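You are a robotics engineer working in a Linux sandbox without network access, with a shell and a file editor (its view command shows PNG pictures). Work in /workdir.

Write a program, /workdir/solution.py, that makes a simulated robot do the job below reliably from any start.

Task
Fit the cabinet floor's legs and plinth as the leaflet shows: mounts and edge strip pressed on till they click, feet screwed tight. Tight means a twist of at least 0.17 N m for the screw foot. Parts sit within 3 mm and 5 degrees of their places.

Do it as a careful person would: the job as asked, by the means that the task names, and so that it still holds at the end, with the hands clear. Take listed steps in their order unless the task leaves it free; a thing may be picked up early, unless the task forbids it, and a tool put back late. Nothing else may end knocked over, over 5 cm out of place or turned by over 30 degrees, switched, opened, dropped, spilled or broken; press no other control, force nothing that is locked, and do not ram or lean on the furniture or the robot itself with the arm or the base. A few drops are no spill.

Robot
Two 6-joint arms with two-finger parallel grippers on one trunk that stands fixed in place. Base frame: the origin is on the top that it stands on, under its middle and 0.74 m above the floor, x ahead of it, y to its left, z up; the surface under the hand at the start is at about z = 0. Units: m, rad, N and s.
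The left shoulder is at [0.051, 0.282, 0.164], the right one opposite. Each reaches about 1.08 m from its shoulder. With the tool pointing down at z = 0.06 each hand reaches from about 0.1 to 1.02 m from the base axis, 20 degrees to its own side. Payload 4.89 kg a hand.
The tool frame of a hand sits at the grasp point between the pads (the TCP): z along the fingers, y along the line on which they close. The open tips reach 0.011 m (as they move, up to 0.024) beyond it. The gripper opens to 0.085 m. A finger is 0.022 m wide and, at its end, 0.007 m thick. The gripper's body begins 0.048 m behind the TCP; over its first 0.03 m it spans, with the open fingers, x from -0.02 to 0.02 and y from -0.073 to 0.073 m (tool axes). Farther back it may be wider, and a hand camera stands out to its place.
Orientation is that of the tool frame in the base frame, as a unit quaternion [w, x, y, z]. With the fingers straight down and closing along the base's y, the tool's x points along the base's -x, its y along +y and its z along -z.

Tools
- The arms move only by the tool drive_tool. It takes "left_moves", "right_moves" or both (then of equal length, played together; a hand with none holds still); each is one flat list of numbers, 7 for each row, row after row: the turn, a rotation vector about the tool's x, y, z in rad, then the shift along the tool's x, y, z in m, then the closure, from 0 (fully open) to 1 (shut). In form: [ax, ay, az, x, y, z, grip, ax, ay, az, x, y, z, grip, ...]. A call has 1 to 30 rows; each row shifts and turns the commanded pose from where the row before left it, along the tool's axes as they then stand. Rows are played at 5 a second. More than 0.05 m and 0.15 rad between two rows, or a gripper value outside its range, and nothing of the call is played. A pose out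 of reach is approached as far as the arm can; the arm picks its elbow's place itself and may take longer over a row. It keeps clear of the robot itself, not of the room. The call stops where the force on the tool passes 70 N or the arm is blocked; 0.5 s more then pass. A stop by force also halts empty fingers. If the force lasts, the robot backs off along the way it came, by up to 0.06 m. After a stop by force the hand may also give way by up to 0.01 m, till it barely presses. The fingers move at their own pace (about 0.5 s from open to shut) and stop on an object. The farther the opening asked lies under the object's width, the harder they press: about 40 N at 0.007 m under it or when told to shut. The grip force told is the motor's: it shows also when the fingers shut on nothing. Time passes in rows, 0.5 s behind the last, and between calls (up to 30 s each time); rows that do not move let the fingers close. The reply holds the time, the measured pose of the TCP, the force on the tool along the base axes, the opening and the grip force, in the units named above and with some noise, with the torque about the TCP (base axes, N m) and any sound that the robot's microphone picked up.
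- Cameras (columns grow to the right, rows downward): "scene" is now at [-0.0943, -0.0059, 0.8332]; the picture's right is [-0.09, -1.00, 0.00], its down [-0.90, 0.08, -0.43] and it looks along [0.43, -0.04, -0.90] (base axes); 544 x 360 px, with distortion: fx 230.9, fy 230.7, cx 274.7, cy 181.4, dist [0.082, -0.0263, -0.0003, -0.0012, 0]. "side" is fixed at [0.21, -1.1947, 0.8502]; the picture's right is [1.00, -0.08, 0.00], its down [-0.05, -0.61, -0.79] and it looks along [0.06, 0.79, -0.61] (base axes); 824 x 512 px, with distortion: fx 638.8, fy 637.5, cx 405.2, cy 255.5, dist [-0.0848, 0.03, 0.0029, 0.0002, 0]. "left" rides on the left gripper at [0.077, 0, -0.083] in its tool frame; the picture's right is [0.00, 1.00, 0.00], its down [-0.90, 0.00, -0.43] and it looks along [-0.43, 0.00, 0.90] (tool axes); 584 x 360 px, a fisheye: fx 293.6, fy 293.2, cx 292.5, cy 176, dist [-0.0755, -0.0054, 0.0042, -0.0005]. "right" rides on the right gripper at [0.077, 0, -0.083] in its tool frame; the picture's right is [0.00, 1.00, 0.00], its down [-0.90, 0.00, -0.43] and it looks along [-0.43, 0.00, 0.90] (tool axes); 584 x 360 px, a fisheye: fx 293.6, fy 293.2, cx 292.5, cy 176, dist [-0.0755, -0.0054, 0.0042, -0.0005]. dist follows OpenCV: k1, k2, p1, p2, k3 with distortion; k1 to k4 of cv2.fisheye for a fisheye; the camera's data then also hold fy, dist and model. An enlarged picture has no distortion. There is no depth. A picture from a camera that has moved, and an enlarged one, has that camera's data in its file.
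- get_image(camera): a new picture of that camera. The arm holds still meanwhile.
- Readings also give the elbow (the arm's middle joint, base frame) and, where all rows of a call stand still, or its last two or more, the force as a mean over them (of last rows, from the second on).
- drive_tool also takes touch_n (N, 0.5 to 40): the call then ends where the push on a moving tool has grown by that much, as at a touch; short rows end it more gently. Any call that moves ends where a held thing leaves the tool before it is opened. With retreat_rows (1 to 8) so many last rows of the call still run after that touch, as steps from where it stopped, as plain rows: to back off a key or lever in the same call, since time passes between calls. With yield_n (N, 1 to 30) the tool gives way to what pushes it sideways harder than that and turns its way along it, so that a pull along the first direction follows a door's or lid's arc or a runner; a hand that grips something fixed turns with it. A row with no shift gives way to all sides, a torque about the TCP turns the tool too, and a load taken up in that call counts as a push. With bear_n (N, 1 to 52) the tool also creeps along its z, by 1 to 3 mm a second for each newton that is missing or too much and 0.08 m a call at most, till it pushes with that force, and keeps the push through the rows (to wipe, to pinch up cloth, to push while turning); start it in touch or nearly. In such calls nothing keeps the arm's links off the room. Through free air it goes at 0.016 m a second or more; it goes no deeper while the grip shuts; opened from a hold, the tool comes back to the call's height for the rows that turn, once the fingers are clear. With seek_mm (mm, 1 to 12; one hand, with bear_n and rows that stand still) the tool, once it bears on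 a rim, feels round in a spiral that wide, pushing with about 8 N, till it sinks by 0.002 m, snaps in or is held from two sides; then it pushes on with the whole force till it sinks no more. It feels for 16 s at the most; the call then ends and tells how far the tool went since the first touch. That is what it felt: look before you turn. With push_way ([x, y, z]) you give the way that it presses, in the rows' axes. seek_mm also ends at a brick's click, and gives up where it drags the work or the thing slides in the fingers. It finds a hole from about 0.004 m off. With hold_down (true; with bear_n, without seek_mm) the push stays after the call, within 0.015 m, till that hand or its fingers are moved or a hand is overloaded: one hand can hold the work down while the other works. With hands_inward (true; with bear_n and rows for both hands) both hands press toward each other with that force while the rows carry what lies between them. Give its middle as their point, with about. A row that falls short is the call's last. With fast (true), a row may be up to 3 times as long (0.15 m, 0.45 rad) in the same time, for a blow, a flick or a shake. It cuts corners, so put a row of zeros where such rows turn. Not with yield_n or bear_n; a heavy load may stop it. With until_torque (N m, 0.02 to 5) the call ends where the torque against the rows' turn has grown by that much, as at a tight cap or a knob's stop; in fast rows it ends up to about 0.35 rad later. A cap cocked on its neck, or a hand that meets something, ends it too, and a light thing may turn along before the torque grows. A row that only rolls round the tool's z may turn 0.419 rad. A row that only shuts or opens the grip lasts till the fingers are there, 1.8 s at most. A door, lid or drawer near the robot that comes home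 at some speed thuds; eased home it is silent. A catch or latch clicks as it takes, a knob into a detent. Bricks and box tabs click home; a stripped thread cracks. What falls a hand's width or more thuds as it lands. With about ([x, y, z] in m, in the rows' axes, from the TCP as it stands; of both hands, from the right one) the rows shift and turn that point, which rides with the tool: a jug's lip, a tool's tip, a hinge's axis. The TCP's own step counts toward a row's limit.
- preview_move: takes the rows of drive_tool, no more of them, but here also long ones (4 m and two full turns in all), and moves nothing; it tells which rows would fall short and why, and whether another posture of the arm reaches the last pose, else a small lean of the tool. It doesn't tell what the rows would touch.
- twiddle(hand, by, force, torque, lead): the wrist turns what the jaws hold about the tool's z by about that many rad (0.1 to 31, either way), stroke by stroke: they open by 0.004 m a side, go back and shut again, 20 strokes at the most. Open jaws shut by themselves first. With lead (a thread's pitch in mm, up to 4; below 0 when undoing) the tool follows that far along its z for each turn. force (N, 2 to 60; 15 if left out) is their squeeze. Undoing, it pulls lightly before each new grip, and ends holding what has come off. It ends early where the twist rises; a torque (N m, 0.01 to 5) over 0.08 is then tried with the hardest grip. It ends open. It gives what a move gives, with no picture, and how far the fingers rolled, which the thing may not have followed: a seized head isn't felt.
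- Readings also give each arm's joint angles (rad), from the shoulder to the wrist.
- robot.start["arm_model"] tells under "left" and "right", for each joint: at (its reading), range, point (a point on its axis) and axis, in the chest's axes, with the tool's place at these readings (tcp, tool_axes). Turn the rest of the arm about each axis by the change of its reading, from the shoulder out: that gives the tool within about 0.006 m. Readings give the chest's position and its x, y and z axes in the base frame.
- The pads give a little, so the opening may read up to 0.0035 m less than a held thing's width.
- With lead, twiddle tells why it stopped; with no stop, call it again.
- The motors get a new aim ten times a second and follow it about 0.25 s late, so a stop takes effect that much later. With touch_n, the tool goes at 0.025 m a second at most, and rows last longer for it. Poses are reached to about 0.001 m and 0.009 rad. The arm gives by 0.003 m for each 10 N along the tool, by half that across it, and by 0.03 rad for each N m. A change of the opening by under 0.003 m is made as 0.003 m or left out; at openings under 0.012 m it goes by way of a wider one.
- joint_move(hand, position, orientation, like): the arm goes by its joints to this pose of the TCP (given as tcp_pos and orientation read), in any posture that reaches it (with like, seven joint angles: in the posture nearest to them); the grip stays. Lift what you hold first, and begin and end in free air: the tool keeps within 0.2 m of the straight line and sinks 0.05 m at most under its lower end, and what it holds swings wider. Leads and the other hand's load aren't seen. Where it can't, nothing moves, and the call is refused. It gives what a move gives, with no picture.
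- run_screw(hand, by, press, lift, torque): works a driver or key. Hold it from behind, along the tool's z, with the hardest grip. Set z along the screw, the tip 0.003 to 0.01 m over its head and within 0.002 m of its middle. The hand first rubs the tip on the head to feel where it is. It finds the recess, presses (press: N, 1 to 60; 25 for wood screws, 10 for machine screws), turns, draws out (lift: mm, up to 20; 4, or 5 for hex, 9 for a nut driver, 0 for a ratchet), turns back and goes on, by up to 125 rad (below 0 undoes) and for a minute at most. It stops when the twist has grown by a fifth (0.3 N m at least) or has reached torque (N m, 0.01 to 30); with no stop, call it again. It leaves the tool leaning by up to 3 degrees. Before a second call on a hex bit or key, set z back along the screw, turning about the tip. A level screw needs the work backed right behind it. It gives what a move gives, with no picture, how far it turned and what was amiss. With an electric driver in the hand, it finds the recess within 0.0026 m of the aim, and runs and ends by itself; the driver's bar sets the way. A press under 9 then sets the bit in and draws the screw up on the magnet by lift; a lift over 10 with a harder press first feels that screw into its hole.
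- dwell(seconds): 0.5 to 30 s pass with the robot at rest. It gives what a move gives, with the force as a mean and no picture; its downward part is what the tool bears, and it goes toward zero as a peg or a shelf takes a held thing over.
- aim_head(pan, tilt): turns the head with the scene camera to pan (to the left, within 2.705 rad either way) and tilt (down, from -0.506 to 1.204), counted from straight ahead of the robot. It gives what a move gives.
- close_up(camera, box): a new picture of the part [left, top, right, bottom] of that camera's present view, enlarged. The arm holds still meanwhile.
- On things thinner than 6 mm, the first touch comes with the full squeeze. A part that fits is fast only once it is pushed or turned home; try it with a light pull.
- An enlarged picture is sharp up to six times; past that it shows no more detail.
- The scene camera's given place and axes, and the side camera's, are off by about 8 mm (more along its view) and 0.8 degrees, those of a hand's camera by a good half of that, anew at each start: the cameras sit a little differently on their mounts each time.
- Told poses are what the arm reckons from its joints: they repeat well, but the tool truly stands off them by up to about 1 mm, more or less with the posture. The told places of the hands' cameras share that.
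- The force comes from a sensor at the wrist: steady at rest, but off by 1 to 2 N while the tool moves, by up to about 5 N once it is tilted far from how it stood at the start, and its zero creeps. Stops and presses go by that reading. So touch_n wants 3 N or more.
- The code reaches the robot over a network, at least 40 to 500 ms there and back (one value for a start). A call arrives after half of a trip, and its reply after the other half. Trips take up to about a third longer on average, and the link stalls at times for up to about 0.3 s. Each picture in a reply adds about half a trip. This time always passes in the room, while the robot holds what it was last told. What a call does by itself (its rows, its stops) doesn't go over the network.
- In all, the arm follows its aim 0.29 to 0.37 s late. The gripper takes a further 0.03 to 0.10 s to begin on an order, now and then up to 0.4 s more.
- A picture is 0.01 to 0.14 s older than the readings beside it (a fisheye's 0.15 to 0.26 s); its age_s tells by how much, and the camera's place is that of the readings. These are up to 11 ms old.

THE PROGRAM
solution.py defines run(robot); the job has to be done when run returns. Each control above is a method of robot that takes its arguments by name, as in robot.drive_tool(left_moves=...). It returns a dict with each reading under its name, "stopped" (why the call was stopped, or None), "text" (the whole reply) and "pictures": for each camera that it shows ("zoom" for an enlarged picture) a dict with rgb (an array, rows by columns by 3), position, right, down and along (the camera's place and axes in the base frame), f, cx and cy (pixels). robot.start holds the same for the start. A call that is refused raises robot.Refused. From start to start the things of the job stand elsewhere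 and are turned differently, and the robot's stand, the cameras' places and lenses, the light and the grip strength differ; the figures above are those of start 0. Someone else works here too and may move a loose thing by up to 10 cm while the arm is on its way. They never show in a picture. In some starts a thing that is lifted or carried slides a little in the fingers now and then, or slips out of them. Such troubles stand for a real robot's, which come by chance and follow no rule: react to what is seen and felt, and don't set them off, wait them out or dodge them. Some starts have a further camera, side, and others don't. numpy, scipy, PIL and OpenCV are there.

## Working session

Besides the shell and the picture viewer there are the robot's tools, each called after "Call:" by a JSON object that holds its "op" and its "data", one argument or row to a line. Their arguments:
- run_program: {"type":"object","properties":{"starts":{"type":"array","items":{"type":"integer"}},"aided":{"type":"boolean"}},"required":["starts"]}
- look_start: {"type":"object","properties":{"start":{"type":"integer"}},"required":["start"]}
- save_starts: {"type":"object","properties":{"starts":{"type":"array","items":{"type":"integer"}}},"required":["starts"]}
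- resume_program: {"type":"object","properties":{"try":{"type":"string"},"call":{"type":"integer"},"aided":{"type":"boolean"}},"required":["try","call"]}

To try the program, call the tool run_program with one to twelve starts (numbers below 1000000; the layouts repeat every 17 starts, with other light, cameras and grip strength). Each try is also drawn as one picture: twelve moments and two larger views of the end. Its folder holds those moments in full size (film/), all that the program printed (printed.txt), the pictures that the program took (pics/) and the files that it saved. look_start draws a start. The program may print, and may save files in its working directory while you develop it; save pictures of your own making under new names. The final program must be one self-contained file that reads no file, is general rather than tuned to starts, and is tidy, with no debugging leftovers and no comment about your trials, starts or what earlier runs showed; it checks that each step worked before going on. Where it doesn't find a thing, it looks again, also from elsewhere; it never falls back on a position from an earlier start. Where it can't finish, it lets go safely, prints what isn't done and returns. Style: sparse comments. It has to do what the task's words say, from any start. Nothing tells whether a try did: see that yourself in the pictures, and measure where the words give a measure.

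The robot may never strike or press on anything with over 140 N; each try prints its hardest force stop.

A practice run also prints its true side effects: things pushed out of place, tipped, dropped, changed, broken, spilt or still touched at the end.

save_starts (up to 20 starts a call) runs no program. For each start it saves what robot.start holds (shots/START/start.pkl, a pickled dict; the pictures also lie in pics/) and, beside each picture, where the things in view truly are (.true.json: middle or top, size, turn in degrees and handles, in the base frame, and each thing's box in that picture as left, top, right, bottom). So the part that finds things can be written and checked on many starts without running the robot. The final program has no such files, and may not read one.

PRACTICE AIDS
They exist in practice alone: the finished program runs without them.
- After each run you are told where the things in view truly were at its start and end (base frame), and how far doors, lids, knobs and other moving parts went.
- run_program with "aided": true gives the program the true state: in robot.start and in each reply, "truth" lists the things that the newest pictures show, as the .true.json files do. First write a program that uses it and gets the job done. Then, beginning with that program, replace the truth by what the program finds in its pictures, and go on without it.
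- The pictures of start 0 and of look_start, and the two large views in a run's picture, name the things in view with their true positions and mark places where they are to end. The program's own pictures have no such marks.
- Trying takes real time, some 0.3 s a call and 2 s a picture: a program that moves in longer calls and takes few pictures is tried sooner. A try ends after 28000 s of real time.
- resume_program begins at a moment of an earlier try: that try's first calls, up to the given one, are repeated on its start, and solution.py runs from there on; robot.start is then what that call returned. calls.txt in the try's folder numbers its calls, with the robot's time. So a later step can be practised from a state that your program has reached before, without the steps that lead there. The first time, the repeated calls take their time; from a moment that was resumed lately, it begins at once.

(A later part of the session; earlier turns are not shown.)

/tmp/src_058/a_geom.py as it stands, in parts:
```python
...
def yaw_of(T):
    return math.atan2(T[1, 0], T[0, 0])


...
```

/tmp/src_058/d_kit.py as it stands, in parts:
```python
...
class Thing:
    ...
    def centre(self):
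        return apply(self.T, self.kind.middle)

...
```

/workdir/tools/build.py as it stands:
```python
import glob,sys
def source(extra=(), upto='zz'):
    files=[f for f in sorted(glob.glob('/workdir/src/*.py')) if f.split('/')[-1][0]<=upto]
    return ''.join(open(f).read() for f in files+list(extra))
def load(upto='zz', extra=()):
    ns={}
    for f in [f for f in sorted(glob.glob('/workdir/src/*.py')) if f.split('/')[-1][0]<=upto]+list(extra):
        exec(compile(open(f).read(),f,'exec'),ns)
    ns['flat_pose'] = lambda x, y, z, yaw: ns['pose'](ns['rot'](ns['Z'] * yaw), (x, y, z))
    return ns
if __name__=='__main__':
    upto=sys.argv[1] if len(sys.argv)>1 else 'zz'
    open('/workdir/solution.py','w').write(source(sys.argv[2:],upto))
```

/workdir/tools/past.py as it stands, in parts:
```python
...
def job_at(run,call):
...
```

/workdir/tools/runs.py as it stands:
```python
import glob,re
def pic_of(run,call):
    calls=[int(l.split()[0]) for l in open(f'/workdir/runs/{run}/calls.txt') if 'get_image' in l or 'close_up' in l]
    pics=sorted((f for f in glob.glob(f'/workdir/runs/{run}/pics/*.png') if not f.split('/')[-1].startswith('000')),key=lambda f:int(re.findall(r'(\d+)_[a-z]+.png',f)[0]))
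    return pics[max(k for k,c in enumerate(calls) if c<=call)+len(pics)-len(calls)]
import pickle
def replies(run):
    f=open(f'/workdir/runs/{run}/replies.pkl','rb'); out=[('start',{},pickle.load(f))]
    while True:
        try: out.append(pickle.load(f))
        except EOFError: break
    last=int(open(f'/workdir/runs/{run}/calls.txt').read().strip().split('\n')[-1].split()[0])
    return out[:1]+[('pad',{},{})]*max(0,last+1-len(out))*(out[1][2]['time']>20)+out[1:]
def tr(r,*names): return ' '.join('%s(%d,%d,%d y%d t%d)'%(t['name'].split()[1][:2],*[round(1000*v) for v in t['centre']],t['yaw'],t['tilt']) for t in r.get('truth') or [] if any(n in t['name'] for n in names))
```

```bash
cd /workdir && cat src/j_plan.py src/k_carry.py
```

```text
# ---------------------------------------------------------------- choosing grasps

class Grasps:
    """Tool poses in a thing's frame, all of one width, that keep the hand off the rest of the thing."""

    def __init__(self, kind, width, specs, axes=np.eye(3), seats=True):
        poses, costs = [], []
        for point, across, lean, depth, cost in specs:
            closing = heading(math.radians(across))
            closing, approach = axes @ closing, axes @ rot(closing * math.radians(lean)) @ -Z
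            for flip in 1, -1:
                poses.append(pose(frame(approach, flip * closing), point - approach * (tip_reach(width) - depth)))
                costs.append(cost)
        T, keep = np.array(poses), True
        for back, spare in (0, 0.003), (0.012, 0.006), (0.024, 0.006), (0.04, 0.006):
            balls = hand_balls(width + spare)
            pts = (balls[:, :3] - back * Z) @ T[:, :3, :3].transpose(0, 2, 1) + T[:, None, :3, 3]
            keep &= gaps(kind.solids, pts, balls[:, 3], 0.002).min(1) > 0
        self.width, self.T, self.cost, self.seats = width, T[keep], np.array(costs)[keep], seats


def corner_drop(lean, depth=0.009):
    """How far a leaning fingertip's corner lies beyond the point that is gripped."""
    return depth * abs(math.cos(math.radians(lean))) + 0.011 * abs(math.sin(math.radians(lean)))


def grasp_table():
    """Grasps by kind; those that cannot seat a part only serve to get it out of a tight place."""
    around, skew = range(0, 360, 10), lambda a: abs(math.sin(math.radians(a)))
    along = [(x, lean) for x in np.arange(-0.12, 0.13, 0.03) for lean in (0, 20, -20, 35, -35, 50, -50)]
    aside = [(x, 12 * abs(x)) for x in (-0.12, -0.09, -0.062, 0.062, 0.09, 0.12)]
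    on_tube = (0.022, 0.009, 0), (0.034, 0.009, 0.1), (0.043, 0.009, 0.3), (0.02, 0.005, 0.4), (0.034, 0.005, 0.5)
    return {
        MOUNT: [Grasps(MOUNT, 0.034, [((0, 0, 0.0055 + corner_drop(lean)), a, lean, 0.009, 0.3 * skew(a))
                                      for a in around for lean in (0, 15, 28, 38, 46, 54, 62)]),
                Grasps(MOUNT, 0.034, [((0, 0, z), a, lean, depth, cost + 0.5 * skew(a)) for a in around
                                      for lean in range(65, 150, 10) for z, depth, cost in on_tube], seats=False),
                Grasps(MOUNT, 0.058, [((0, y, z), a, lean, 0.005, 1) for a in (0, 180) for lean in range(35, 160, 10)
                                      for y in (-0.008, 0, 0.008) for z in (-0.002, 0.006)], seats=False),
                Grasps(MOUNT, 0.061, [((x, 0, 0.0195), 90, lean, 0.007, 1.5) for x in (-0.0145, 0.0145)
                                      for lean in range(0, 360, 10)], tipped(90), False),
                Grasps(MOUNT, 0.01, [((x, 0, -0.0065), a, lean, depth, 2 - 100 * depth) for x in (-0.016, 0.016)
                                     for a in around for lean in (150, 160, 170, 180) for depth in (0.0015, 0.003)],
                       seats=False)],
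        CLIP: [Grasps(CLIP, 0.044, [((0, 0, min(0.004 + corner_drop(lean), 0.016)), a, lean, 0.009, 0.2 * skew(a))
                                    for a in around for lean in (0, 15, 30, 40, 50)]),
               Grasps(CLIP, 0.044, [((0, 0, 0.011), a, lean, 0.005, 0.5 + skew(a)) for a in around
                                    for lean in range(60, 181, 10)], seats=False),
               Grasps(CLIP, 0.022, [((0, 0, 0.011), 90, lean, -0.008, 0.6) for lean in range(60, 301, 10)],
                      tipped(90), False),
               Grasps(CLIP, 0.0715, [((0, -0.0138, 0.016), a, lean, 0.007, 0.8) for a in (90, 270)
                                     for lean in range(0, 181, 15)], seats=False),
               Grasps(CLIP, 0.024, [((0, y, 0.018), a, lean, 0.007, 1) for a in (0, 180) for y in (-0.038, -0.052)
                                    for lean in range(0, 181, 15)], seats=False)],
        FOOT: [Grasps(FOOT, 0.0516, [((0, 0, 0.05), a, lean, 0.013, 0.6 * (lean > 0)) for a in around
                                     for lean in (0, 15, 28, 36, 43, 50, 57, 64)]),
               Grasps(FOOT, 0.034, [((0, 0, 0.039 - corner_drop(lean)), a, lean, 0.009, 0.5) for a in around
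                                    for lean in (*range(60, 130, 9), 131, 134, 137, 160, 180)], seats=False),
               Grasps(FOOT, 0.012, [(0.022 * heading(math.radians(a - 90)) + 0.05 * Z, 90, a, 0.003, 2)
                                    for a in around], tipped(90), False)],
        BOARD: [Grasps(BOARD, 0.012, [((x, 0, 0.064), 90, lean, 0.012, 12 * abs(x)) for x, lean in along]),
                Grasps(BOARD, 0.078, [((x, 0, 0.039), 90, lean, 0.003, cost) for x, cost in aside
                                      for lean in (0, 180)], tipped(90), False)],
        STRIP: [Grasps(STRIP, 0.0188, [((x, 0, 0.0035 + corner_drop(lean, 0.006)), 90, lean, 0.006, 12 * abs(x))
                                      for x, lean in along]),
                Grasps(STRIP, 0.0188, [((x, 0, 0.0075), 90, 180, 0.004, cost) for x, cost in aside], seats=False),
                Grasps(STRIP, 0.015, [((x, 0, 0.0075), 90, lean, 0.0055, cost) for x, cost in aside
                                      for lean in (0, 180)], tipped(90), False)],
    }


class Move:
    """One carry: a hand takes a thing in a grasp and brings it to a target pose, where a sequel may take over."""

    def __init__(self, cost, hand, thing, grasp, width, opening, target):
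        self.cost, self.hand, self.thing, self.grasp = cost, hand, thing, grasp
        self.width, self.opening, self.target = width, min(opening, FULL_GAP), target
        self.final, self.sequel = True, None


def awkwardness(T):
    """Grows as the tool leans and as its camera sinks to the bench."""
    lean = np.arccos(np.clip(-T[..., 2, 2], -1, 1))
    barred = np.where(lean > np.where(T[..., 2, 3] > 0.19, 1.65, 1.15), np.inf, 0)
    return lean ** 2 + 1.2 * np.maximum(0.45 - T[..., 2, :3] @ unit(CAMERA[:3, 3]), 0) + barred


STAND_OFF, LIFT = 0.07, 0.08


class Planner(Bench):
    def __init__(self, robot):
        super().__init__(robot)
        self.grasps, self.dice = grasp_table(), np.random.default_rng(0)

    def tightness(self, hand, T, rise, solids, opening):
        """A cost for each tool pose, from the room along the ways in and up; infinite where there is none."""
        balls, first = hand_balls(opening), hand.solve(T)
        least = np.where(np.isnan(first[:, 0]), -1, 0.012)
        for back, up in (0, 0), (0.02, 0), (0, 0.025), (0.045, 0), (0, rise / 2), (STAND_OFF, 0), (0, rise):
            live = np.flatnonzero(least > 0.0015)
            P = T[live].copy()
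            P[:, :3, 3] += up * Z - back * P[:, :3, 2]
            q = hand.solve(P)
            free = hand.clearance(q, solids, balls, 0.012)
            least[live] = np.minimum(least[live], np.where(np.abs(q - first[live]).max(1) < 1, free, -1))
        return np.where(least > 0.0015, 0.003 / np.maximum(least, 0.0015), np.inf)

    def holds(self, hand, thing, family, poses, costs, rise, spare=0.008):
        """Adds to each grasp's cost that of holding the thing so at each pose; only the cheapest are checked."""
        T = np.array(poses)[:, None] @ family.T
        cost = costs + awkwardness(T)
        for failure in hand.failures:
            alike = (T[..., :3, :3] * failure[:3, :3]).sum((-1, -2)) > 2.8
            cost += 1.5 * (alike & (np.linalg.norm(T[..., :3, 3] - failure[:3, 3], axis=-1) < 0.02))
        live = np.isfinite(cost)
        q = hand.solve(T[live])
        unwinding = (3 - hand.sign * q[:, 5]) * (thing.kind is FOOT and rise > LIFT)
        effort = 0.03 * np.abs(q - hand.q).sum(1) + 0.1 * unwinding
        cost[live] += np.nan_to_num(effort, nan=np.inf)
        cost[cost.argsort(1).argsort(1) >= max(900 // len(T), 5)] = np.inf
        live = np.isfinite(cost)
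        cost[live] += self.tightness(hand, T[live], rise, self.solids(hand, [thing]), family.width + spare)
        return cost

    def families(self, thing, seating):
        families = [family for family in self.grasps[thing.kind] if family.seats or not seating]
        return [(hand, family) for hand in self.hands for family in families]

    def moves(self, thing, targets, rise, seating):
        """For each target pose, the best way to carry the thing there in one grasp, or None."""
        best, spares = [None] * len(targets), (0.014, 0.007)
        for hand, family in self.families(thing, seating):
            picks = np.vstack([self.holds(hand, thing, family, [thing.T], family.cost + 0.006 / spare, LIFT, spare)
                               for spare in spares])
            costs = self.holds(hand, thing, family, targets, picks.min(0), rise)
            for n, (k, cost) in enumerate(zip(costs.argmin(1), costs.min(1))):
                if cost < (best[n].cost if best[n] else np.inf):
                    opening = family.width + spares[picks[:, k].argmin()]
                    best[n] = Move(cost, hand, thing, family.T[k], family.width, opening, targets[n])
        return best

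    def free_poses(self, thing, rests):
        """Poses in which a thing would lie clear of all else on the bench, at the roomiest places."""
        grid, size = level_grid((0.42, 0, 0.012), 0.02, (12, 34)).reshape(-1, 3), thing.kind.radius
        solids = self.blockers([thing]) + self.fixtures + [s for hand in self.hands for s in hand.base()]
        room = np.minimum(gaps(solids, grid, most=0.12), -self.top.distance(grid) - 0.03)
        worth, poses = np.where(room > min(size, 0.05) + 0.015, room + 0.1 - 0.05 * np.abs(grid[:, 1]), -1), []
        while len(poses) < 72 * len(rests) and worth.max() > 0:
            spot = grid[worth.argmax()]
            worth[np.linalg.norm(grid - spot, axis=1) < 0.14] = -1
            for T in (moved(spin(k * math.pi / 6) @ rest, spot * (1, 1, 0)) for rest in rests for k in range(12)):
                pts = thing.kind.balls(T)[:, :3]
                if size < 0.05 or min(gaps(solids, pts).min(), -self.top.distance(pts).max() - 0.01) > 0.02:
                    poses.append(T)
        return poses

    def onward(self, thing, poses, targets, rise):
        """The cost of carrying a thing on to a target from each of some poses that differ in place and heading."""
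        best = np.full(len(poses), np.inf)
        for hand, family in self.families(thing, True):
            leaning = np.minimum(awkwardness(poses[0] @ family.T), 99)
            costs = self.holds(hand, thing, family, targets, family.cost + 0.4 + leaning, rise).min(0) - leaning
            best = np.minimum(best, self.holds(hand, thing, family, poses, costs, LIFT, 0.014).min(1))
        return best

    def detour(self, thing, targets, rise, coming=()):
        """A move that sets the thing down where it is easier to carry to a target, past things still to come.
        Among places with no way onward chance has a say, so that the same one is not tried again and again."""
        for rests in thing.kind.stable, [thing.kind.resting(thing.T[:3, :3])]:
            poses = self.free_poses(thing, rests)
            moves = [m for m in self.moves(thing, poses, LIFT, False) if m] if poses else []
            if moves:
                break
        else:
            return None
        poses, present = np.array([m.target for m in moves]), self.things
        onward = 20 - 5 * poses[:, 2, 2] + self.dice.random(len(poses)) * bool(targets)
        self.things = [*present, *coming]
        for rest in rests if targets else []:
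            alike = np.abs(poses[:, 2, :3] - rest[2, :3]).max(1) < 0.001
            if alike.any():
                onward[alike] = np.minimum(onward[alike], self.onward(thing, poses[alike], targets, rise))
        self.things = present
        for move, cost in zip(moves, onward):
            move.cost, move.final = move.cost + cost, False
        return min(moves, key=lambda m: m.cost)

    def relay(self, thing, targets, rise):
        """A move that lifts a long thing which has fallen over, for the other hand to take it by its top."""
        kind, seating, options = thing.kind, self.grasps[thing.kind][0], []
        places = [(x, y, z) for x in (0.3, 0.42) for y in (-0.25, 0, 0.25) for z in (0.22, 0.32)]
        poses = [moved(spin(k * math.pi / 2) @ kind.resting(tipped(roll)), place)
                 for place in places for k in range(4) for roll in (-90, -45, 45, 90)]
        exposure = np.array([2 * T[2, 3] - np.linalg.norm((T - self.panel.T)[:2, 3]) for T in poses])
        for hand, family in self.families(thing, False):
            picks = self.holds(hand, thing, family, [thing.T], family.cost, LIFT, 0.012)[0]
            if not family.seats and np.isfinite(picks).any():
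                ends = self.holds(hand.other, thing, seating, targets, seating.cost, rise)
                gives = self.holds(hand, thing, family, poses, picks, 0) + exposure[:, None]
                costs = gives[:, :, None] + self.holds(hand.other, thing, seating, poses, ends.min(0), 0)[:, None]
                costs[:, np.abs(family.T[:, None, 0, 3] - seating.T[:, 0, 3]) < 0.055] = np.inf
                options += [(costs[n, g, k], hand, family, poses[n], family.T[g], seating.T[k], ends[:, k].argmin())
                            for n, g, k in np.argwhere(np.isfinite(costs))]
        for cost, hand, family, T, give, take, end in sorted(options, key=lambda o: o[0])[:300]:
            own, other = (h.solve([T @ grasp @ shift(z=-back) for back in (0, STAND_OFF / 2, STAND_OFF)])
                          for h, grasp in ((hand, give), (hand.other, take)))
            room = hand.other.clearance(other, hand.body(own[0]) + hand.body(own[2]), hand_balls(0.04))
            if room.min() > 0.005 and room[2] > 0.025:
                move = Move(cost, hand, thing, give, family.width, family.width + 0.012, T)
                move.sequel = Move(0, hand.other, thing, take, seating.width, seating.width + 0.02, targets[end])
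                return move
        return None

    def plan(self, things, targets, rise):
        """The next move toward bringing one of the things to one of the targets."""
        if things[0].kind in LONG and things[0].T[2, 2] < 0.7:
            return self.relay(things[0], targets, rise)
        moves = [m for thing in things for m in self.moves(thing, targets, rise, True) if m]
        for thing in things:
            if min([m.cost for m in moves if m.final] + [m.cost - 3 for m in moves if not m.final], default=9) > 3.5:
                moves += filter(None, [self.detour(thing, targets, rise)])
        return min(moves, key=lambda m: m.cost, default=None)


# ---------------------------------------------------------------- picking up and setting down

SQUEEZE = 0.008
SMALL_HOLD = np.array([0.01, 0.025, 0.025, 0.0015, 0.0015, 0.0005])
LONG_HOLD = np.array([0.01, 0.03, 0.04, 0.001, 0.002, 0.0005])
WIDER = np.array([1, 3, 3, 2, 2, 1])


class Carrier(Planner):
    def __init__(self, robot):
        super().__init__(robot)
        self.lost = []

    def lose(self, thing, where):
        self.things.remove(thing)
        self.lost.append((thing.kind, where * (1, 1, 0)))
        self.views = []

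    def inspect(self, thing, view):
        """Checks a resting thing against a new picture and corrects its pose."""
        known = [t for t in self.things if t is not thing]
        seen = alone = refine(thing, [view], self.top, known)
        if thing.views:
            seen = refine(thing, [view] + thing.views[:4], self.top, known)
        if seen is alone or seen.score < SURE - 0.07 or seen.backing < max(0.5, alone.backing - 0.12):
            seen = alone
        slid = thing.kind in LONG and find_ends([Thing(thing.kind, seen.T)], [view], self.blockers([thing])) > 0.012
        if (seen is not alone or seen.score > SURE) and not slid:
            thing.T, thing.views = seen.T, seen.views
        elif not self.review(thing, [view]):
            raise Setback(f"a {thing.kind.name} is not where it was")

    def review(self, thing, views):
        """Works out afresh how a thing lies, from close above and from the side; tells whether it is still there."""
        kind, known = thing.kind, [t for t in self.things if t is not thing]
        back, across = -LOOK_TURNS @ CAMERA[:3, 2], heading(yaw_of(thing.T) + math.pi / 2)
        if kind in LONG:
            looks = [(0.16, back[:, 2] > 0.9), (0.28, back @ across > 0.45), (0.28, back @ across < -0.45)]
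        else:
            looks = [(0.17 + kind.radius, back[:, 2] > 0)] * 2
        for distance, chosen in looks[len(views):]:
            views += filter(None, [self.look(thing.centre(), distance, None, views, [thing], LOOK_TURNS[chosen])])
        seen = max(identify(kind, views, self.top, known, thing.T, True), refine(thing, views, self.top, known),
                   key=lambda t: t.score)
        seen, thing.doubted = prop_up(seen, views, self.top, known) if kind in LONG else seen, False
        if seen.score < SURE - 0.1:
            self.lose(thing, thing.centre())
        else:
            thing.T, thing.views = seen.T, seen.views
        return thing in self.things

    def fits(self, hand, T, but):
        return hand.clearance(hand.solve(T), self.solids(hand, but), hand_balls(hand.gap))[0] > -0.0005

    def take(self, move):
        """Picks a thing up; False if it lies otherwise than the move was planned for."""
        hand, thing = move.hand, move.thing
        planned = thing.T @ move.grasp
        stand_off = planned @ shift(z=-STAND_OFF), [planned, moved(planned, Z * LIFT)]
        hand.opening, hand.aim = move.opening, planned
        self.go(hand, *stand_off)
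        self.inspect(thing, hand.picture())
        T = thing.T @ move.grasp
        dist, angle = apart(planned, T)
        if dist > 0.012 or angle > 0.2 or not self.fits(hand, T, [thing]):
            hand.aim = None
            return False
        self.go(hand, *stand_off)
        self.views, thing.views = [], []
        self.close_on(hand, thing, T, move.width)
        hand.load, hand.origin, hand.aim, hand.exit = thing, thing.T, move.target @ move.grasp, moved(T, Z * LIFT)
        hand.leave()
        return True

    def close_on(self, hand, thing, T, width):
        """Moves in from a stand-off and grips."""
        hand.exit, opening = hand.T, hand.opening
        hand.move(T @ shift(z=-0.05))
        if hand.feel(T, 6) and apart(hand.T, T)[0] > 0.002:
            raise Setback(f"the fingers met something on the way to a {thing.kind.name}")
        hand.zero()
        hand.grip(width - SQUEEZE)
        if abs(hand.gap - width) > 0.0027:
            hand.grip(opening)
            raise Setback(f"a {thing.kind.name} was not gripped well")
        hand.hold = inv(hand.T) @ thing.T

    def reach(self, thing, family, poses):
        """Brings a hand above the handiest of some tool poses at a thing; returns the hand and that pose."""
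        costs = [self.holds(hand, thing, family, poses, family.cost, LIFT, 0).max(0) for hand in self.hands]
        if not np.isfinite(costs).any():
            raise NoWay(f"there is no room to push on the {thing.kind.name}")
        n, k = np.unravel_index(np.argmin(costs), np.shape(costs))
        hand, T = self.hands[n], poses[0] @ family.T[k]
        hand.opening = family.width
        self.go(hand, moved(T, LIFT * Z), [P @ family.T[k] for P in poses])
        hand.exit = hand.T
        hand.move(moved(T, 0.025 * Z))
        hand.zero()
        return hand, T

    def watch(self, hand, unlike=()):
        """The hands that see a held thing, once the other one has gone to see it from the side: if possible not
        from where other views were taken, nor from beyond a strip's end, whose face would be taken for its edge."""
        other, thing = hand.other, hand.load
        postures = hand.solve([hand.T, hand.exit, hand.T @ shift(z=-STAND_OFF), moved(hand.T, Z * -0.04)])
        solids = self.solids(other) + [s for q in postures if not np.isnan(q[0]) for s in hand.occupied(q)]
        screens = self.solids(other, [thing]) + hand.shape(False)
        pts = apply(thing.T, np.vstack(thing.kind.corners))
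        pts, options = pts[::1 + len(pts) // 20], []
        for extra in 0, 0.08, 0.16:
            q, back = self.vantages(other, thing.centre(), 0.21 + 0.7 * thing.kind.radius + extra, solids, lowest=0.3)
            cameras = other.links(q)[0] @ CAMERA
            places = cameras[:, :3, 3]
            unseen = hidden(np.tile(pts, (len(q), 1)), np.repeat(places, len(pts), 0), screens)
            ahead = (pts - places[:, None]) @ cameras[:, :3, :3]
            cost = 6 * (unseen.reshape(-1, len(pts)) | (ahead[..., 1] > 0.15 * ahead[..., 2])).mean(1)
            cost += sum(np.linalg.norm(places - view.T[:3, 3], axis=1) < 0.08 for view in unlike)
            cost += 2 * (thing.kind is STRIP) * (np.abs(apply(inv(thing.T), places)[:, 0]) > 0.15)
            options += zip(cost - 3 * np.abs(back @ hand.T[:3, 1]) + 0.1 * other.effort(q) + 8 * extra, q)
        return [hand] + [other] * any(self.drive(other, q) for _, q in sorted(options, key=lambda o: o[0])[:3])

    def check_hold(self, hand, views):
        """Measures how the thing sits between the fingers; a big turn or slide is believed only if it shows clearly."""
        thing, T = hand.load, hand.T
        if hand.dropped():
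            raise Setback(f"a {thing.kind.name} slipped out")
        spread, turn = (LONG_HOLD, 0.05) if thing.kind.radius > 0.1 else (SMALL_HOLD, 0.2)
        axes, down = frame(T[:3, 1], thing.T[:3, 2] + 0.01 * T[:3, 2]), T[:3, :3].T @ -Z * (1, 0, 1)
        slips = [(angle, drop, 0.1 + 0.15 * bool(angle) + 14 * abs(drop))
                 for angle in (0, turn, -turn) for drop in (0, 0.006, -0.006, 0.012)]
        blockers, best = self.blockers([thing]), (0.25, thing.T)
        for angle, drop, doubt in [(0, 0, 0)] + slips:
            trial = Thing(thing.kind, T @ pose(rot(Y * angle), drop * down) @ hand.hold)
            score = support(fit([trial], views, blockers, spread * (WIDER if doubt else 1), 0.005, axes))
            best = max(best, (score - doubt, trial.T), key=lambda b: b[0])
            if doubt and best[0] > 0.6:
                break
        thing.T = best[1]
        if thing.kind in LONG and len(views) > 1 and best[0] > 0.45:
            find_ends([thing], views, blockers)
        if thing.kind is STRIP and abs(thing.T[2, 2]) > 0.9:
            thing.T = open_side(thing.T, views[:1])
        hand.hold = inv(T) @ thing.T
        return best[0]

    def hand_over(self, move):
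        giver, taker, thing = move.hand, move.sequel.hand, move.thing
        self.go(giver, move.target @ move.grasp)
        giver.exit = giver.T
        for _ in range(2):
            self.check_hold(giver, [hand.picture() for hand in self.watch(giver)])
        taker.opening = move.sequel.opening
        self.go(taker, thing.T @ move.sequel.grasp @ shift(z=-STAND_OFF))
        self.check_hold(giver, [giver.picture(), taker.picture()])
        self.close_on(taker, thing, thing.T @ move.sequel.grasp, move.sequel.width)
        taker.load, taker.origin, taker.exit = thing, self.homes.get(thing.kind, giver.origin), None
        self.let_go(giver)

    def let_go(self, hand):
        hand.grip(hand.opening + SQUEEZE + 0.01, 2)
        hand.load, hand.aim, hand.exit = None, None, hand.T @ shift(z=-STAND_OFF)
        hand.leave()

    def set_down(self, hand, target):
        thing, T = hand.load, target @ inv(hand.hold)
        self.go(hand, moved(T, Z * LIFT), [T])
        self.check_hold(hand, [hand.picture()])
        T = target @ inv(hand.hold)
        if not self.fits(hand, T, []):
            T = moved(hand.T, Z * -LIFT)
        hand.exit = hand.T
        hand.move(moved(T, Z * 0.03))
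        hand.zero()
        hand.feel(moved(T, Z * -0.006), 4, 0.003)
        hand.relax()
        self.let_go(hand)
        thing.T = moved(target, (thing.centre() - apply(target, thing.kind.middle)) * (1, 1, 0))
        self.inspect(thing, self.note(hand.picture()))

    def recover(self):
        """Brings the hands back into free air, empty."""
        for hand in self.hands:
            if hand.aim is not None:
                hand.failures, hand.aim = hand.failures + [hand.aim], None
                for thing in self.things:
                    thing.doubted |= gaps(thing.solids(), hand.T[None, :3, 3] * (1, 1, 0), most=0.2)[0] < 0.13
            if hand.load and hand.dropped():
                self.lose(hand.load, hand.T[:3, 3])
                hand.load = None
            if not hand.load and hand.gap > hand.opening + 0.0015:
                hand.grip(hand.gap + 0.008, 2)
            if hand.exit is not None:
                hand.relax()
                hand.leave()
        for hand in self.hands:
            if hand.load:
                self.set_down(hand, self.refuge(hand))

    def refuge(self, hand):
        """A pose on the bench in which the hand can leave what it holds; failing that, the one it came from."""
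        kind = hand.load.kind
        poses = self.free_poses(hand.load, kind.rests[:5]) + [hand.origin]
        T = np.array(poses) @ inv(hand.hold)
        cost = awkwardness(T) + self.tightness(hand, T, LIFT, self.solids(hand), hand.gap + 0.008)
        cost[-1] = -1 if kind is BOARD else min(cost[-1], 99)
        return poses[cost.argmin()]
```

```bash
cd /workdir && cat tools/past.py tools/replay.py exp/dbg.py | head -220; ls runs/058_start131 | head -30
```

```text
"""job_at(run, call): the program's model at the last checkpoint before a call; view_at(job, call): that call's picture."""
import sys,glob,os; sys.path[:0]=['/workdir/tools']
from dev import *
import build as _b; NS=_b.load(); globals().update(NS)
from runs import replies, pic_of
import dev; dev.__dict__.update(NS); KINDS.update({k:NS[v.name.upper()] for k,v in KINDS.items()})
class Fake:
    Refused=Exception
    def __init__(s,R): s.start=R[0][2]
def job_at(run,call):
    R=replies(run); s=Job(Fake(R)); s.R,s.run=R,run
    cks=[int(f.split('_')[-1][:-4]) for f in glob.glob(f'/workdir/runs/{run}/ck_*.pkl')]
    ck=pickle.load(open(f'/workdir/runs/{run}/ck_{max([c for c in cks if c<=call] or [min(cks)])}.pkl','rb'))
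    s.things=[Thing(NS[k],T,sc) for k,T,sc in ck['things']]; s.panel=s.of(PANEL)[0]
    s.top,s.fixtures=Solid(*ck['top']),[Solid(*f) for f in ck['fixtures']]
    for k,(i,k.place,k.done,k.turned) in ((k,v) for k,v in zip(s.slots,ck['slots'])): k.part=None if i is None else s.things[i]
    for h,v in zip(s.hands,ck['hands']): h.eye.T,h.eye.tone,h.opening,_=v; h.eye.casts=[h.eye.tone]*7
    goto(s,call); return s
def goto(s,call):
    for n,kw,o in s.R[max(1,call-30):call+1]:
        if n!='get_image': s.state.update(o)
def view_at(s,call):
    goto(s,call); n,kw,o=s.R[call]; assert n=='get_image',call
    h=s.hands[kw['camera']=='right']; p=dict(o['pictures'][h.side]); p['rgb']=cv2.imread(pic_of(s.run,call))[:,:,::-1]
    return View(p,h.T@CAMERA,h.eye,POST+h.shape(True)+h.other.shape(False))
def truth_at(s,call,kind):
    for c in range(call,0,-1):
        t=[t for t in true_things(s.R[c][2].get('truth') or []) if t.kind is kind]
        if t: return t
def images(s,a,b): return [c for c in range(a,b+1) if s.R[c][0]=='get_image']
def save(ims,cols=3,size=(584,360),names=None):
    if os.path.exists('/workdir/v/a.png'): os.remove('/workdir/v/a.png')
    mont(ims,'/workdir/v/a.png',cols,size,names)
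"""Offline: ns, job = at(run, call) replays a run's own solution.py up to a call; from_ck loads a checkpoint into the present source."""
import sys,os,re,glob,pickle; sys.path[:0]=['/workdir/tools']
import numpy as np, cv2
from runs import replies, tr
import build
np.set_printoptions(precision=4,suppress=True,linewidth=170)
class End(BaseException): pass
class Replay:
    class Refused(Exception): pass
    def __init__(s,run,upto=10**9):
        s.R=replies(run); s.k=0; s.upto=upto; s.run=run
        s.pics=iter(sorted((f for f in glob.glob(f'/workdir/runs/{run}/pics/*.png') if not f.split('/')[-1].startswith('000')),key=lambda f:int(re.findall(r'(\d+)_[a-z]+.png',f)[0])))
        s.start=s.R[0][2]
        for c,p in s.start['pictures'].items(): p['rgb']=cv2.imread(f'/workdir/runs/{run}/pics/000_{c}.png')[...,::-1].copy()
    def __getattr__(s,name):
        def call(**kw):
            s.k+=1
            if s.k>s.upto or s.k>=len(s.R): raise End()
            n,k0,r=s.R[s.k]; assert n==name,(s.k,n,name); r=dict(r); r['pictures']={c:dict(p,rgb=cv2.imread(next(s.pics))[...,::-1].copy()) for c,p in r['pictures'].items()}
            return r
        return call
def at(run,call,hook=None):
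    os.makedirs('/tmp/replay',exist_ok=True); here=os.getcwd(); os.chdir('/tmp/replay')
    ns={}; exec(compile(open(f'/workdir/runs/{run}/solution.py').read(),'sol','exec'),ns); jobs=[]; init=ns['Job'].__init__
    ns['Job'].__init__=lambda s,r:(jobs.append(s),init(s,r))[1]; ns['print']=lambda *a,**k:None
    if hook: hook(ns)
    try: ns['run'](Replay(run,call))
    except End: pass
    os.chdir(here); return ns,jobs[0]
def from_ck(run,call=None):
    from mock import Mock
    import mock
    cks=sorted(int(re.findall(r'ck_(\d+)',f)[0]) for f in glob.glob(f'/workdir/runs/{run}/ck_*.pkl')); call=call or cks[-1]
    ck=pickle.load(open(f'/workdir/runs/{run}/ck_{call}.pkl','rb')); os.makedirs('/tmp/replay',exist_ok=True); here=os.getcwd(); os.chdir('/tmp/replay')
    ns=build.load(extra=['/workdir/exp/dbg.py']); os.chdir(here); R=Mock(int(run.split('start')[1])%17); R.start=ck['start']; R.r.update(ck['state']); job=ns['Job'](R); ns['restore'](job,ck)
    R.T={h.side:h.T for h in job.hands}; return ns,job
def listing(job):
    for t in job.things: print(t.kind.name[:3],np.int32(np.round(t.centre()*1000)),'y%d t%d s%d'%(np.degrees(np.arctan2(t.T[1,0],t.T[0,0])),np.degrees(np.arccos(np.clip(t.T[2,2],-1,1))),100*t.score),end='; ')
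    print()


# ================================================================ development only
import time, traceback, pickle
LOG = open('log.txt', 'w')
flat_pose = lambda x, y, z, yaw: pose(rot(Z * yaw), (x, y, z))
def log(*a): print('%5.0f' % Spy.now, '#%d' % Spy.calls, *a, file=LOG, flush=True)
mm = lambda v: '(' + ','.join('%.1f' % (1000 * x) for x in np.atleast_1d(v)) + ')'
dg = lambda a: '%.1f' % math.degrees(a)
NAMES = {'panel': 'cabinet', 'mount': 'leg mount', 'clip': 'plinth clip', 'foot': 'screw foot', 'board': 'plinth board', 'strip': 'plinth edge'}
REC = open('replies.pkl', 'wb')
def bare(r): return {**r, 'pictures': {k: {a: b for a, b in p.items() if a != 'rgb'} for k, p in (r.get('pictures') or {}).items()}}
class Spy:
    now, calls, truth, last = 0.0, 0, [], ''
    def __init__(s, r): s.r, s.start, s.Refused = r, r.start, r.Refused
    def __getattr__(s, name):
        def call(**kw):
            out = getattr(s.r, name)(**kw); Spy.calls += 1; Spy.now = out.get('time', Spy.now)
            if name == 'get_image': Spy.truth = (Spy.truth if Spy.last == name else []) + (out.get('truth') or [])
            Spy.last = name; pickle.dump((name, kw, bare(out)), REC); REC.flush()
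            if name == 'get_image' and out.get('heard'): log('     HEARD', out['heard'])
            if name == 'drive_tool':
                side = 'left' if 'left_moves' in kw else 'right'; opt = {k: v for k, v in kw.items() if 'moves' not in k and k != 'push_way'}
                if out.get('heard') or opt or out['stopped']:
                    log('    ', side[0], opt, len(kw[side + '_moves']) // 7, 'p', mm(out[side + '_tcp_pos']), 'F', out[side + '_force'], 'T', out[side + '_torque'], 'gap', out[side + '_finger_gap'], 'q5', out[side + '_joint angles'][6], 'HEARD ' + str(out['heard']) if out.get('heard') else '', (out['stopped'] or '')[:110])
            return out
        return call
def err(t):
    c = [u for u in Spy.truth if u['name'].startswith(NAMES.get(t.kind.name, '?'))]
    if not c: return 'at ' + mm(t.centre())
    u = min(c, key=lambda u: np.linalg.norm(u['centre'] - t.centre()))
    T = flat_pose(0, 0, 0, math.radians(u['yaw'])) @ pose(tipped(u.get('tilt', 0)))
    yaw = wrap(yaw_of(t.T) - math.radians(u['yaw']), math.pi) if t.kind.period else 0
    return 'err %s yaw %s tilt %s/%s' % (mm(t.centre() - u['centre']), dg(yaw), dg(angle_between(t.T[:3, 2], Z)), u.get('tilt', 0))
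def spy(cls, name, show):
    old = getattr(cls, name)
    def new(s, *a, **k):
        t = time.process_time()
        try: out = old(s, *a, **k)
        except Setback as e: log(name, 'SETBACK', e); raise
        except Exception: log(name, 'SETBACK XBUG', traceback.format_exc()); raise
        text = show(s, out, *a, **k)
        if text: log(name, text, '[%.1fs]' % (time.process_time() - t) if time.process_time() - t > 2 else '')
        return out
    setattr(cls, name, new)
ln = lambda T: round(math.degrees(angle_between(T[:3, 2], -Z)))
spy(Job, 'survey', lambda s, o: ' '.join('%s%d%s' % (t.kind.name[:2], 100 * t.score, mm(t.centre()).replace('.0', '')) for t in s.things))
spy(Job, 'next_move', lambda s, m, *a: 'NONE' if not m else '%s %s %s cost %.1f w%d lean %d,%d %s to %s' % (m.hand.side, m.thing.kind.name, mm(m.thing.centre()), m.cost, 1000 * m.width, ln(m.thing.T @ m.grasp), ln(m.target @ m.grasp), 'FINAL' if m.final else 'detour', mm(m.target[:3, 3])))
spy(Job, 'inspect', lambda s, o, t, v: err(t))
spy(Job, 'take', lambda s, o, m: '%s gap %.1f' % (o, 1000 * m.hand.gap))
spy(Job, 'check_hold', lambda s, o, h, v: '%.2f %s hold %s' % (o, err(h.load), mm(inv(h.hold)[:3, 3])))
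spy(Job, 'follow_panel', lambda s, o, v: '%s %s at %s %s' % (o, err(s.panel), mm(s.panel.T[:3, 3]), dg(yaw_of(s.panel.T))))
spy(Job, 'track_plinth', lambda s, o, v: '%.2f %s off %s lean %s' % (o, err(s.slots[-2].part), mm(s.slots[-2].place[:3, 3] - PLINTH), dg(-math.asin(s.slots[-2].place[1, 2]))))
spy(Job, 'relatch', lambda s, o, slot: '%s loose %d' % (mm(slot.part.centre()), s.unsnapped()))
spy(Job, 'low_side', lambda s, o, a: '' if o is None and not a else '%s %s' % (o, np.round(s.up, 3)))
spy(Job, 'level_panel', lambda s, o: '')
spy(Job, 'press_strip', lambda s, o: 'loose %d' % s.unsnapped())
spy(Job, 'lower', lambda s, o, *a: mm(o))
spy(Job, 'search', lambda s, o, k, *a, **kw: '' if o and not a else '%s %s' % (k.name, o))
spy(Job, 'look', lambda s, o, p, *a, **k: '%s %s' % (mm(p), bool(o)))
spy(Job, 'watch', lambda s, o, h, *a: 'none' if len(o) < 2 else 'from %s in tool' % mm(inv(h.T)[:3, :3] @ ((o[1].T @ CAMERA)[:3, 3] - h.load.centre())))
spy(Job, 'stroke', lambda s, o, h, slot, a: '%s turned %.1f' % (o, slot.turned))
for _n in 'click_in', 'slide_on', 'drop_in', 'cap': spy(Job, _n, lambda s, o, h, slot: '%s h %s' % (o, mm(s.height(h, slot))))
def checkpoint(s):
    sol = lambda o: (o.T, o.half, o.corner, o.grow)
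    pickle.dump(dict(things=[(t.kind.name.upper(), t.T, t.score) for t in s.things], top=sol(s.top), fixtures=[sol(f) for f in s.fixtures],
        slots=[(s.things.index(k.part) if k.part else None, k.place, k.done, k.turned) for k in s.slots], start=FIRST,
        hands=[(h.eye.T, h.eye.tone, h.opening, None) for h in s.hands], state=bare(s.state), calls=Spy.calls), open('ck_%d.pkl' % Spy.calls, 'wb'))
def restore(s, ck):
    s.things = [Thing(globals()[k], T, sc) for k, T, sc in ck['things']]; s.homes = {t.kind: t.T for t in s.things}; s.panel = s.of(PANEL)[0]
    s.top, s.fixtures = Solid(*ck['top']), [Solid(*f) for f in ck['fixtures']]; s.state.update(ck['state']); Spy.calls = ck['calls']
    for k, (i, k.place, k.done, k.turned) in ((k, v) for k, v in zip(s.slots, ck['slots'])): k.part = None if i is None else s.things[i]
    if 'home' in ck: s.state.update(snaps=ck['home'], pops=0)
    for h, v in zip(s.hands, ck['hands']): h.eye.T, h.eye.tone, h.opening, _ = v; h.eye.casts = [h.eye.tone] * 7
spy(Job, 'fill', lambda s, o, slot: '======== %s %s loose %d' % (slot.kind.name, o, s.unsnapped()))
def truth_line(): 
    seen = {}
    for t in Spy.truth:
        if any(k in t['name'] for k in ('clip', 'board', 'panel', 'mount', 'strip')): seen[(t['name'].split()[1][:2], *[round(1000 * v) for v in t['centre']])] = t['tilt']
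    return ' '.join('%s(%d,%d,%d t%d)' % (*k, v) for k, v in seen.items())
spy(Job, 'check', lambda s, o, slot: checkpoint(s) or '')
spy(Job, 'true_up', lambda s, o: '%s %s' % (s.upright, truth_line()))
spy(Job, 'straighten', lambda s, o, h: 'F %s h %s' % (np.round(s.panel.T[:3, :3].T @ (h.reading('force') - h.tare[0]), 1), mm((inv(s.panel.T) @ h.T @ h.hold)[:3, 3] - PLINTH)))
spy(Job, 'review', lambda s, o, t, v: '%s %s %s z %s' % (t.kind.name, o, err(t), np.round(t.T[:3, 2], 1)))
spy(Job, 'track', lambda s, o, v: '')
spy(Job, 'screw', lambda s, o, v: '')
spy(Job, 'finish', lambda s, o: 'loose %d' % s.unsnapped())
spy(Job, 'recover', lambda s, o: '')
spy(Job, 'seat', lambda s, o, *a: '')
_run = run
def run(robot):
    global FIRST
    robot = Spy(robot); FIRST = robot.start
    if robot.start.get('time', 0) > 1:
        ck = pickle.load(open(open('/workdir/exp/resume.txt').read().strip(), 'rb')); FIRST = robot.start = ck['start']
        Job.survey = lambda s: restore(s, ck); _c = Job.check; c0 = ck['calls']
        Job.check = lambda s, slot: Spy.calls > c0 and _c(s, slot)
    pickle.dump(bare(robot.start), REC)
    try: _run(robot)
    except Exception: log(traceback.format_exc()); print(traceback.format_exc()[-600:])
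    log('cpu', time.process_time())
calls.txt
ck_102.pkl
ck_139.pkl
ck_175.pkl
ck_215.pkl
ck_235.pkl
ck_255.pkl
ck_307.pkl
ck_360.pkl
ck_410.pkl
film
film.png
log.txt
pics
printed.txt
replies.pkl
solution.py
```

```bash
cd /workdir && cat > exp/w1.py <<'EOF'
import sys; sys.path[:0]=['/workdir/tools']
from past import *
np.set_printoptions(precision=3,suppress=True,linewidth=170)
s=job_at('058_start131',418)
for t in s.things: print(t.kind.name, np.round(t.centre()*1000), round(math.degrees(yaw_of(t.T))))
for c in range(408,434):
    n,kw,o=s.R[c]
    if n!='get_image': print(c,n,len(kw.get('left_moves',[]))//7,len(kw.get('right_moves',[]))//7,o['left_joint angles'],o['right_joint angles'][:2])
    else: print(c,n,kw)
print(s.hands[0].low,s.hands[0].high)
EOF
OMP_NUM_THREADS=1 python exp/w1.py; sed -n 1,200p src/l_job.py
```

```text
panel [329. 151.  10.] -90
board [340. 361.  46.] 0
leaflet [618.  84. 133.] -91
block [299. 481.  12.] 90
block [ 300. -182.   12.] -90
mount [277.  46.  38.] -90
mount [381. 256.  38.] -90
mount [277. 256.  39.] -90
strip [326. -58.   7.] 0
clip [264.  46.  38.] -90
clip [263. 256.  39.] -90
foot [381. 256.  81.] 45
foot [277.  46.  81.] 0
carton [ 735. -385.   30.] -6
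foot [381.  46.  81.] -75
foot [145. 522.  27.] 1
mount [381.  46.  38.] 90
408 drive_tool 2 0 [0.094, -0.195, 0.0, 2.388, 2.189, 1.573, 1.927] [0.887, -0.703]
409 drive_tool 6 0 [0.094, -0.3, 0.0, 2.267, 1.962, 1.573, 1.915] [0.887, -0.703]
410 get_image {'camera': 'left'}
411 drive_tool 11 0 [-0.574, -0.332, 0.0, 2.539, 1.681, 2.142, 2.382] [0.887, -0.703]
412 get_image {'camera': 'left'}
413 drive_tool 22 0 [-0.702, -0.178, 0.0, 2.416, 1.578, 2.054, -0.387] [0.887, -0.703]
414 get_image {'camera': 'left'}
415 drive_tool 5 0 [-0.66, -0.145, 0.0, 2.053, 1.223, 2.025, -0.356] [0.887, -0.703]
416 get_image {'camera': 'left'}
417 drive_tool 0 3 [-0.66, -0.145, 0.0, 2.054, 1.223, 2.025, -0.354] [0.895, -0.702]
418 drive_tool 9 0 [-0.3, -0.696, 0.0, 1.747, 1.047, 1.573, -0.351] [0.895, -0.702]
419 drive_tool 11 0 [-0.187, -0.04, 0.0, 2.231, 1.782, 1.642, -0.068] [0.895, -0.702]
420 get_image {'camera': 'left'}
421 drive_tool 7 0 [-0.621, 0.077, 0.0, 1.923, 1.21, 1.454, -0.747] [0.895, -0.7]
422 get_image {'camera': 'left'}
423 drive_tool 12 0 [0.309, 0.208, 0.0, 1.798, 1.264, 1.908, 0.703] [0.895, -0.702]
424 get_image {'camera': 'left'}
425 drive_tool 10 0 [0.307, -0.695, 0.0, 1.747, 1.049, 1.571, 0.709] [0.895, -0.702]
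426 drive_tool 12 0 [-0.188, -0.042, 0.0, 2.232, 1.78, 1.646, -0.059] [0.895, -0.702]
427 get_image {'camera': 'left'}
428 drive_tool 8 0 [-0.62, 0.077, 0.0, 1.922, 1.21, 1.454, -0.75] [0.895, -0.702]
429 get_image {'camera': 'left'}
430 drive_tool 12 0 [0.309, 0.206, 0.0, 1.794, 1.26, 1.902, 0.702] [0.895, -0.702]
431 get_image {'camera': 'left'}
432 drive_tool 10 0 [0.304, -0.698, 0.0, 1.749, 1.049, 1.573, 0.702] [0.895, -0.702]
433 drive_tool 12 0 [-0.187, -0.045, 0.0, 2.234, 1.78, 1.648, -0.061] [0.895, -0.702]
[-2.877 -1.568  0.3   -1.062  0.35  -2.964] [2.877 1.865 2.772 4.675 2.792 2.964]


# ---------------------------------------------------------------- the job

TIGHT, HEAD = 0.23, 0.0516
PLINTH, STRIP_SEAT = np.array([0, -0.0902, 0.0083]), 0.066
SLIDING = np.array([0.003, 0.003, 0.05, 0.005, 0.005, 0.0008])
TIPPING = np.array([0.03, 0.003, 0.005, 0.003, 0.002, 0.0007])


class Slot:
    """A part's place in the panel's frame; entry is how far above it the part first meets its mate."""

    def __init__(self, kind, place, entry, spins):
        self.kind, self.entry, self.part, self.done = kind, entry, None, False
        self.turned, self.pops, self.views = 0.0, None, []
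        self.places = [shift(*place) @ spin(2 * math.pi * k / spins) for k in range(spins)]
        self.place = self.places[0]


class Job(Carrier):
    def __init__(self, robot):
        super().__init__(robot)
        self.board, self.strip = Slot(BOARD, PLINTH, 0.0265, 2), Slot(STRIP, PLINTH + STRIP_SEAT * Z, 0.0125, 2)
        self.feet = [Slot(FOOT, (x, y, 0.034), 0.016, 24) for x, y in SEATS]
        self.steps = [[Slot(MOUNT, (x, y, 0), 0.011, 2) for x, y in SEATS],
                      [Slot(CLIP, (x, y, 0.0045), 0.0455, 1) for x, y in SEATS[:2]],
                      self.feet, [self.board], [self.strip]]
        self.slots = [slot for step in self.steps for slot in step]
        self.upright, self.regrips, self.hitches = False, 0, (Setback, robot.Refused, ValueError, LookupError)

    @property
    def up(self):
        return self.panel.T[:3, 2]

    def assembly(self):
        return [self.panel] + [slot.part for slot in self.slots if slot.part]

    def loose(self, *kinds):
        return [t for t in self.things if t.kind in kinds and t not in self.assembly()]

    def arrange(self):
        for slot in self.slots:
            if slot.part:
                slot.part.T = self.panel.T @ slot.place

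    def follow_panel(self, views):
        body, before = [t for t in self.assembly() if t.kind in (PANEL, MOUNT, FOOT)], self.panel.T
        for reach in 0.005, 0.015:
            score = support(fit(body, views, self.blockers(body), SLIDING, reach))
            if score < 0.6:
                self.panel.T = before
            self.arrange()
            if score >= 0.6:
                return True
        return False

    def find_panel(self):
        """Looks for the panel from farther off; tells whether it was found."""
        self.views = []
        for _ in range(2):
            self.look(self.panel.T[:3, 3] + 0.04 * Z, 0.38, unlike=self.views, but=self.assembly())
        if self.follow_panel(self.views):
            return True
        for seen in find(PANEL, self.views, self.top, [t for t in self.things if t not in self.assembly()], 1)[:1]:
            self.panel.T = min(seen.T, seen.T @ spin(math.pi), key=lambda T: apart(T, self.panel.T)[1])
            self.arrange()
        return self.follow_panel(self.views)

    def track(self, views):
        """Follows the panel, which slides a little whenever it is worked on; tells whether the views were enough."""
        if self.follow_panel(views):
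            return True
        if not self.find_panel():
            raise Setback("the panel was not found")
        return False

    def low_side(self, afresh):
        """The side to which the panel tips, in its own frame, or None if it lies level."""
        if afresh:
            self.views, body = [], self.assembly()
            for _ in range(3):
                self.look(self.panel.centre(), 0.3, unlike=self.views, but=body)
            for reach in 0.01, 0.004:
                fit(body, self.views, self.blockers(body), LOOSE, reach)
            self.track(self.views)
        side = min((X, -X, Y, -Y), key=lambda way: self.panel.T[2, :3] @ way)
        return side if self.panel.T[2, :3] @ side < -0.012 else None

    def free_slide(self, side):
        """The longest shift of the panel away from one of its sides that leaves room for the other things."""
        rim = np.vstack([t.kind.balls(t.T) for t in self.assembly()])[:, :3]
        solids = self.blockers(self.assembly()) + self.fixtures + POST + [s for h in self.hands for s in h.base()]
        small = [s for t in self.loose(MOUNT, CLIP, FOOT) for s in t.solids()]
        ways = [far * spin(yaw_of(self.panel.T) + turn)[:3, :3] @ -side
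                for far in (0.08, 0.06, 0.045) for turn in (0, 0.15, -0.15, 0.3, -0.3)]
        return next((way for way in ways if gaps(small, rim + way).min() > 0.03
                     and min(gaps(solids, rim + t * way).min() for t in (0.5, 1)) > 0.002), None)

    def level_panel(self):
        """A panel that tips over the mat's edge is pushed onto the mat, for the plinth needs it level."""
        for afresh in False, True:
            side = self.low_side(afresh)
            way = None if side is None else self.free_slide(side)
            if way is None:
                return
        edge, gap = side * (0.169, 0.119, 0) - 0.01 * Z, 0.008 * unit(way)
        tips = Grasps(PANEL, 0.06, [(edge, 90 * abs(side[0]), lean, 0, 0) for lean in (0, 12, -12, 24, -24)])
        hand, T = self.reach(self.panel, tips, [self.panel.T, moved(self.panel.T, way / 2)])
        if hand.feel(T, 5):
            raise Setback("the fingers met something beside the panel")
        hand.feel(moved(T, gap + way), 30)
        slid = hand.T[:3, 3] - T[:3, 3] - gap
        self.panel.T, hand.exit = moved(self.panel.T, slid), moved(hand.exit, slid)
        self.arrange()
        hand.move(moved(T, slid), 0.004)
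        hand.leave()
        self.low_side(True)

    def track_plinth(self, hands):
        """Measures how the board stands in its clips, which can tip outward; the strip's place follows it."""
        slots, trials, views = [slot for slot in (self.board, self.strip) if slot.part], [], []
        for _ in range(2):
            views += filter(None, [self.look(slots[-1].part.centre(), 0.28, hands, views, self.assembly())])
        self.track(views)
        blockers, foot = self.blockers([slot.part for slot in slots]), self.panel.T @ shift(*PLINTH)
        for lean in -0.03, 0.02, 0.07, 0.12, 0.17:
            T = foot @ pose(rot(X * lean))
            body = [Thing(BOARD, T), Thing(STRIP, T @ shift(z=STRIP_SEAT))][:len(slots)]
            score = support(fit(body, views, blockers, TIPPING, 0.004, self.panel.T[:3, :3]))
            trials.append((score - 10 * max(body[0].T[:3, 2] @ self.panel.T[:3, 1] - 0.015, 0), body))
        score, body = ranked(trials)[0]
        if find_ends(body, views, blockers) > 0.003:
            score = support(fit(body, views, blockers, TIPPING, 0.004, self.panel.T[:3, :3]))
        if score < 0.5:
            raise Setback("the plinth is not in its clips")
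        self.board.place = inv(self.panel.T) @ body[0].T
        self.strip.places = [self.board.place @ shift(z=STRIP_SEAT) @ spin(turn) for turn in (0, math.pi)]
        self.strip.place = self.strip.places[0]
        self.arrange()
        return score

    # ------------------------------------------------------------ joining

    def line_up(self, hand, slot, target):
        """Brings the held part to just above its place, correcting by eye."""
        slot.place = min(slot.places, key=lambda place: apart(self.panel.T @ place, target)[1])
        goal = lambda height: self.panel.T @ shift(z=height) @ slot.place @ inv(hand.hold)
        self.go(hand, goal(slot.entry + 0.06), [goal(0)])
        if not self.track([hand.picture()]):
            self.go(hand, goal(slot.entry + 0.06), [goal(0)])
        hand.exit = hand.T
        hand.feel(goal(slot.entry + 0.025), 6, 0.005)
        watchers = self.watch(hand, slot.views)
        for _ in range(4):
            views = [h.picture() for h in watchers]
            self.follow_panel(views)
            self.check_hold(hand, views)
            T = goal(slot.entry + 0.007)
            if np.isnan(hand.solve(goal(0))[0, 0]) or not self.fits(hand, T, []):
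                raise Setback(f"the {slot.kind.name} has shifted too far in the fingers")
            dist, angle = apart(hand.T, T)
            hand.move(T, 0.01)
            if dist < 0.0015 and angle < 0.03:
                break
        slot.views = slot.views[-3:] + views[1:]
        self.make_room(hand, hand.solve(goal(0)))
        hand.zero()

    def height(self, hand, slot):
        """How far the held part is above its place."""
        return (inv(self.panel.T @ slot.place) @ hand.T @ hand.hold)[2, 3]

    def lower(self, hand, slot, height, force=5):
        hand.feel(moved(hand.T, self.up * (height - self.height(hand, slot))), force, 0.003)
        return self.height(hand, slot)

    def sink(self, hand, slot, height, **options):
        """Presses lightly until the held part is down at a height or sinks no more."""
        before = self.height(hand, slot)
        for _ in range(6):
            hand.press(10, -self.up, **options)
            now = self.height(hand, slot)
            if now < height or now > before - 0.002:
                return now
            before = now
        return before

    def click_in(self, hand, slot):
        self.lower(hand, slot, slot.entry - 0.004)
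        snaps = self.state["snaps"]
        if self.sink(hand, slot, 0.005) > slot.entry - 0.004:
            hand.press(20, -self.up, seek_mm=4)
        for force in 32, 42, 52:
            if self.state["snaps"] == snaps and -0.004 < self.height(hand, slot) < slot.entry - 0.003:
                hand.press(force, -self.up, 8)
        hand.relax()
        return self.state["snaps"] > snaps

    def cap(self, hand, slot):
```

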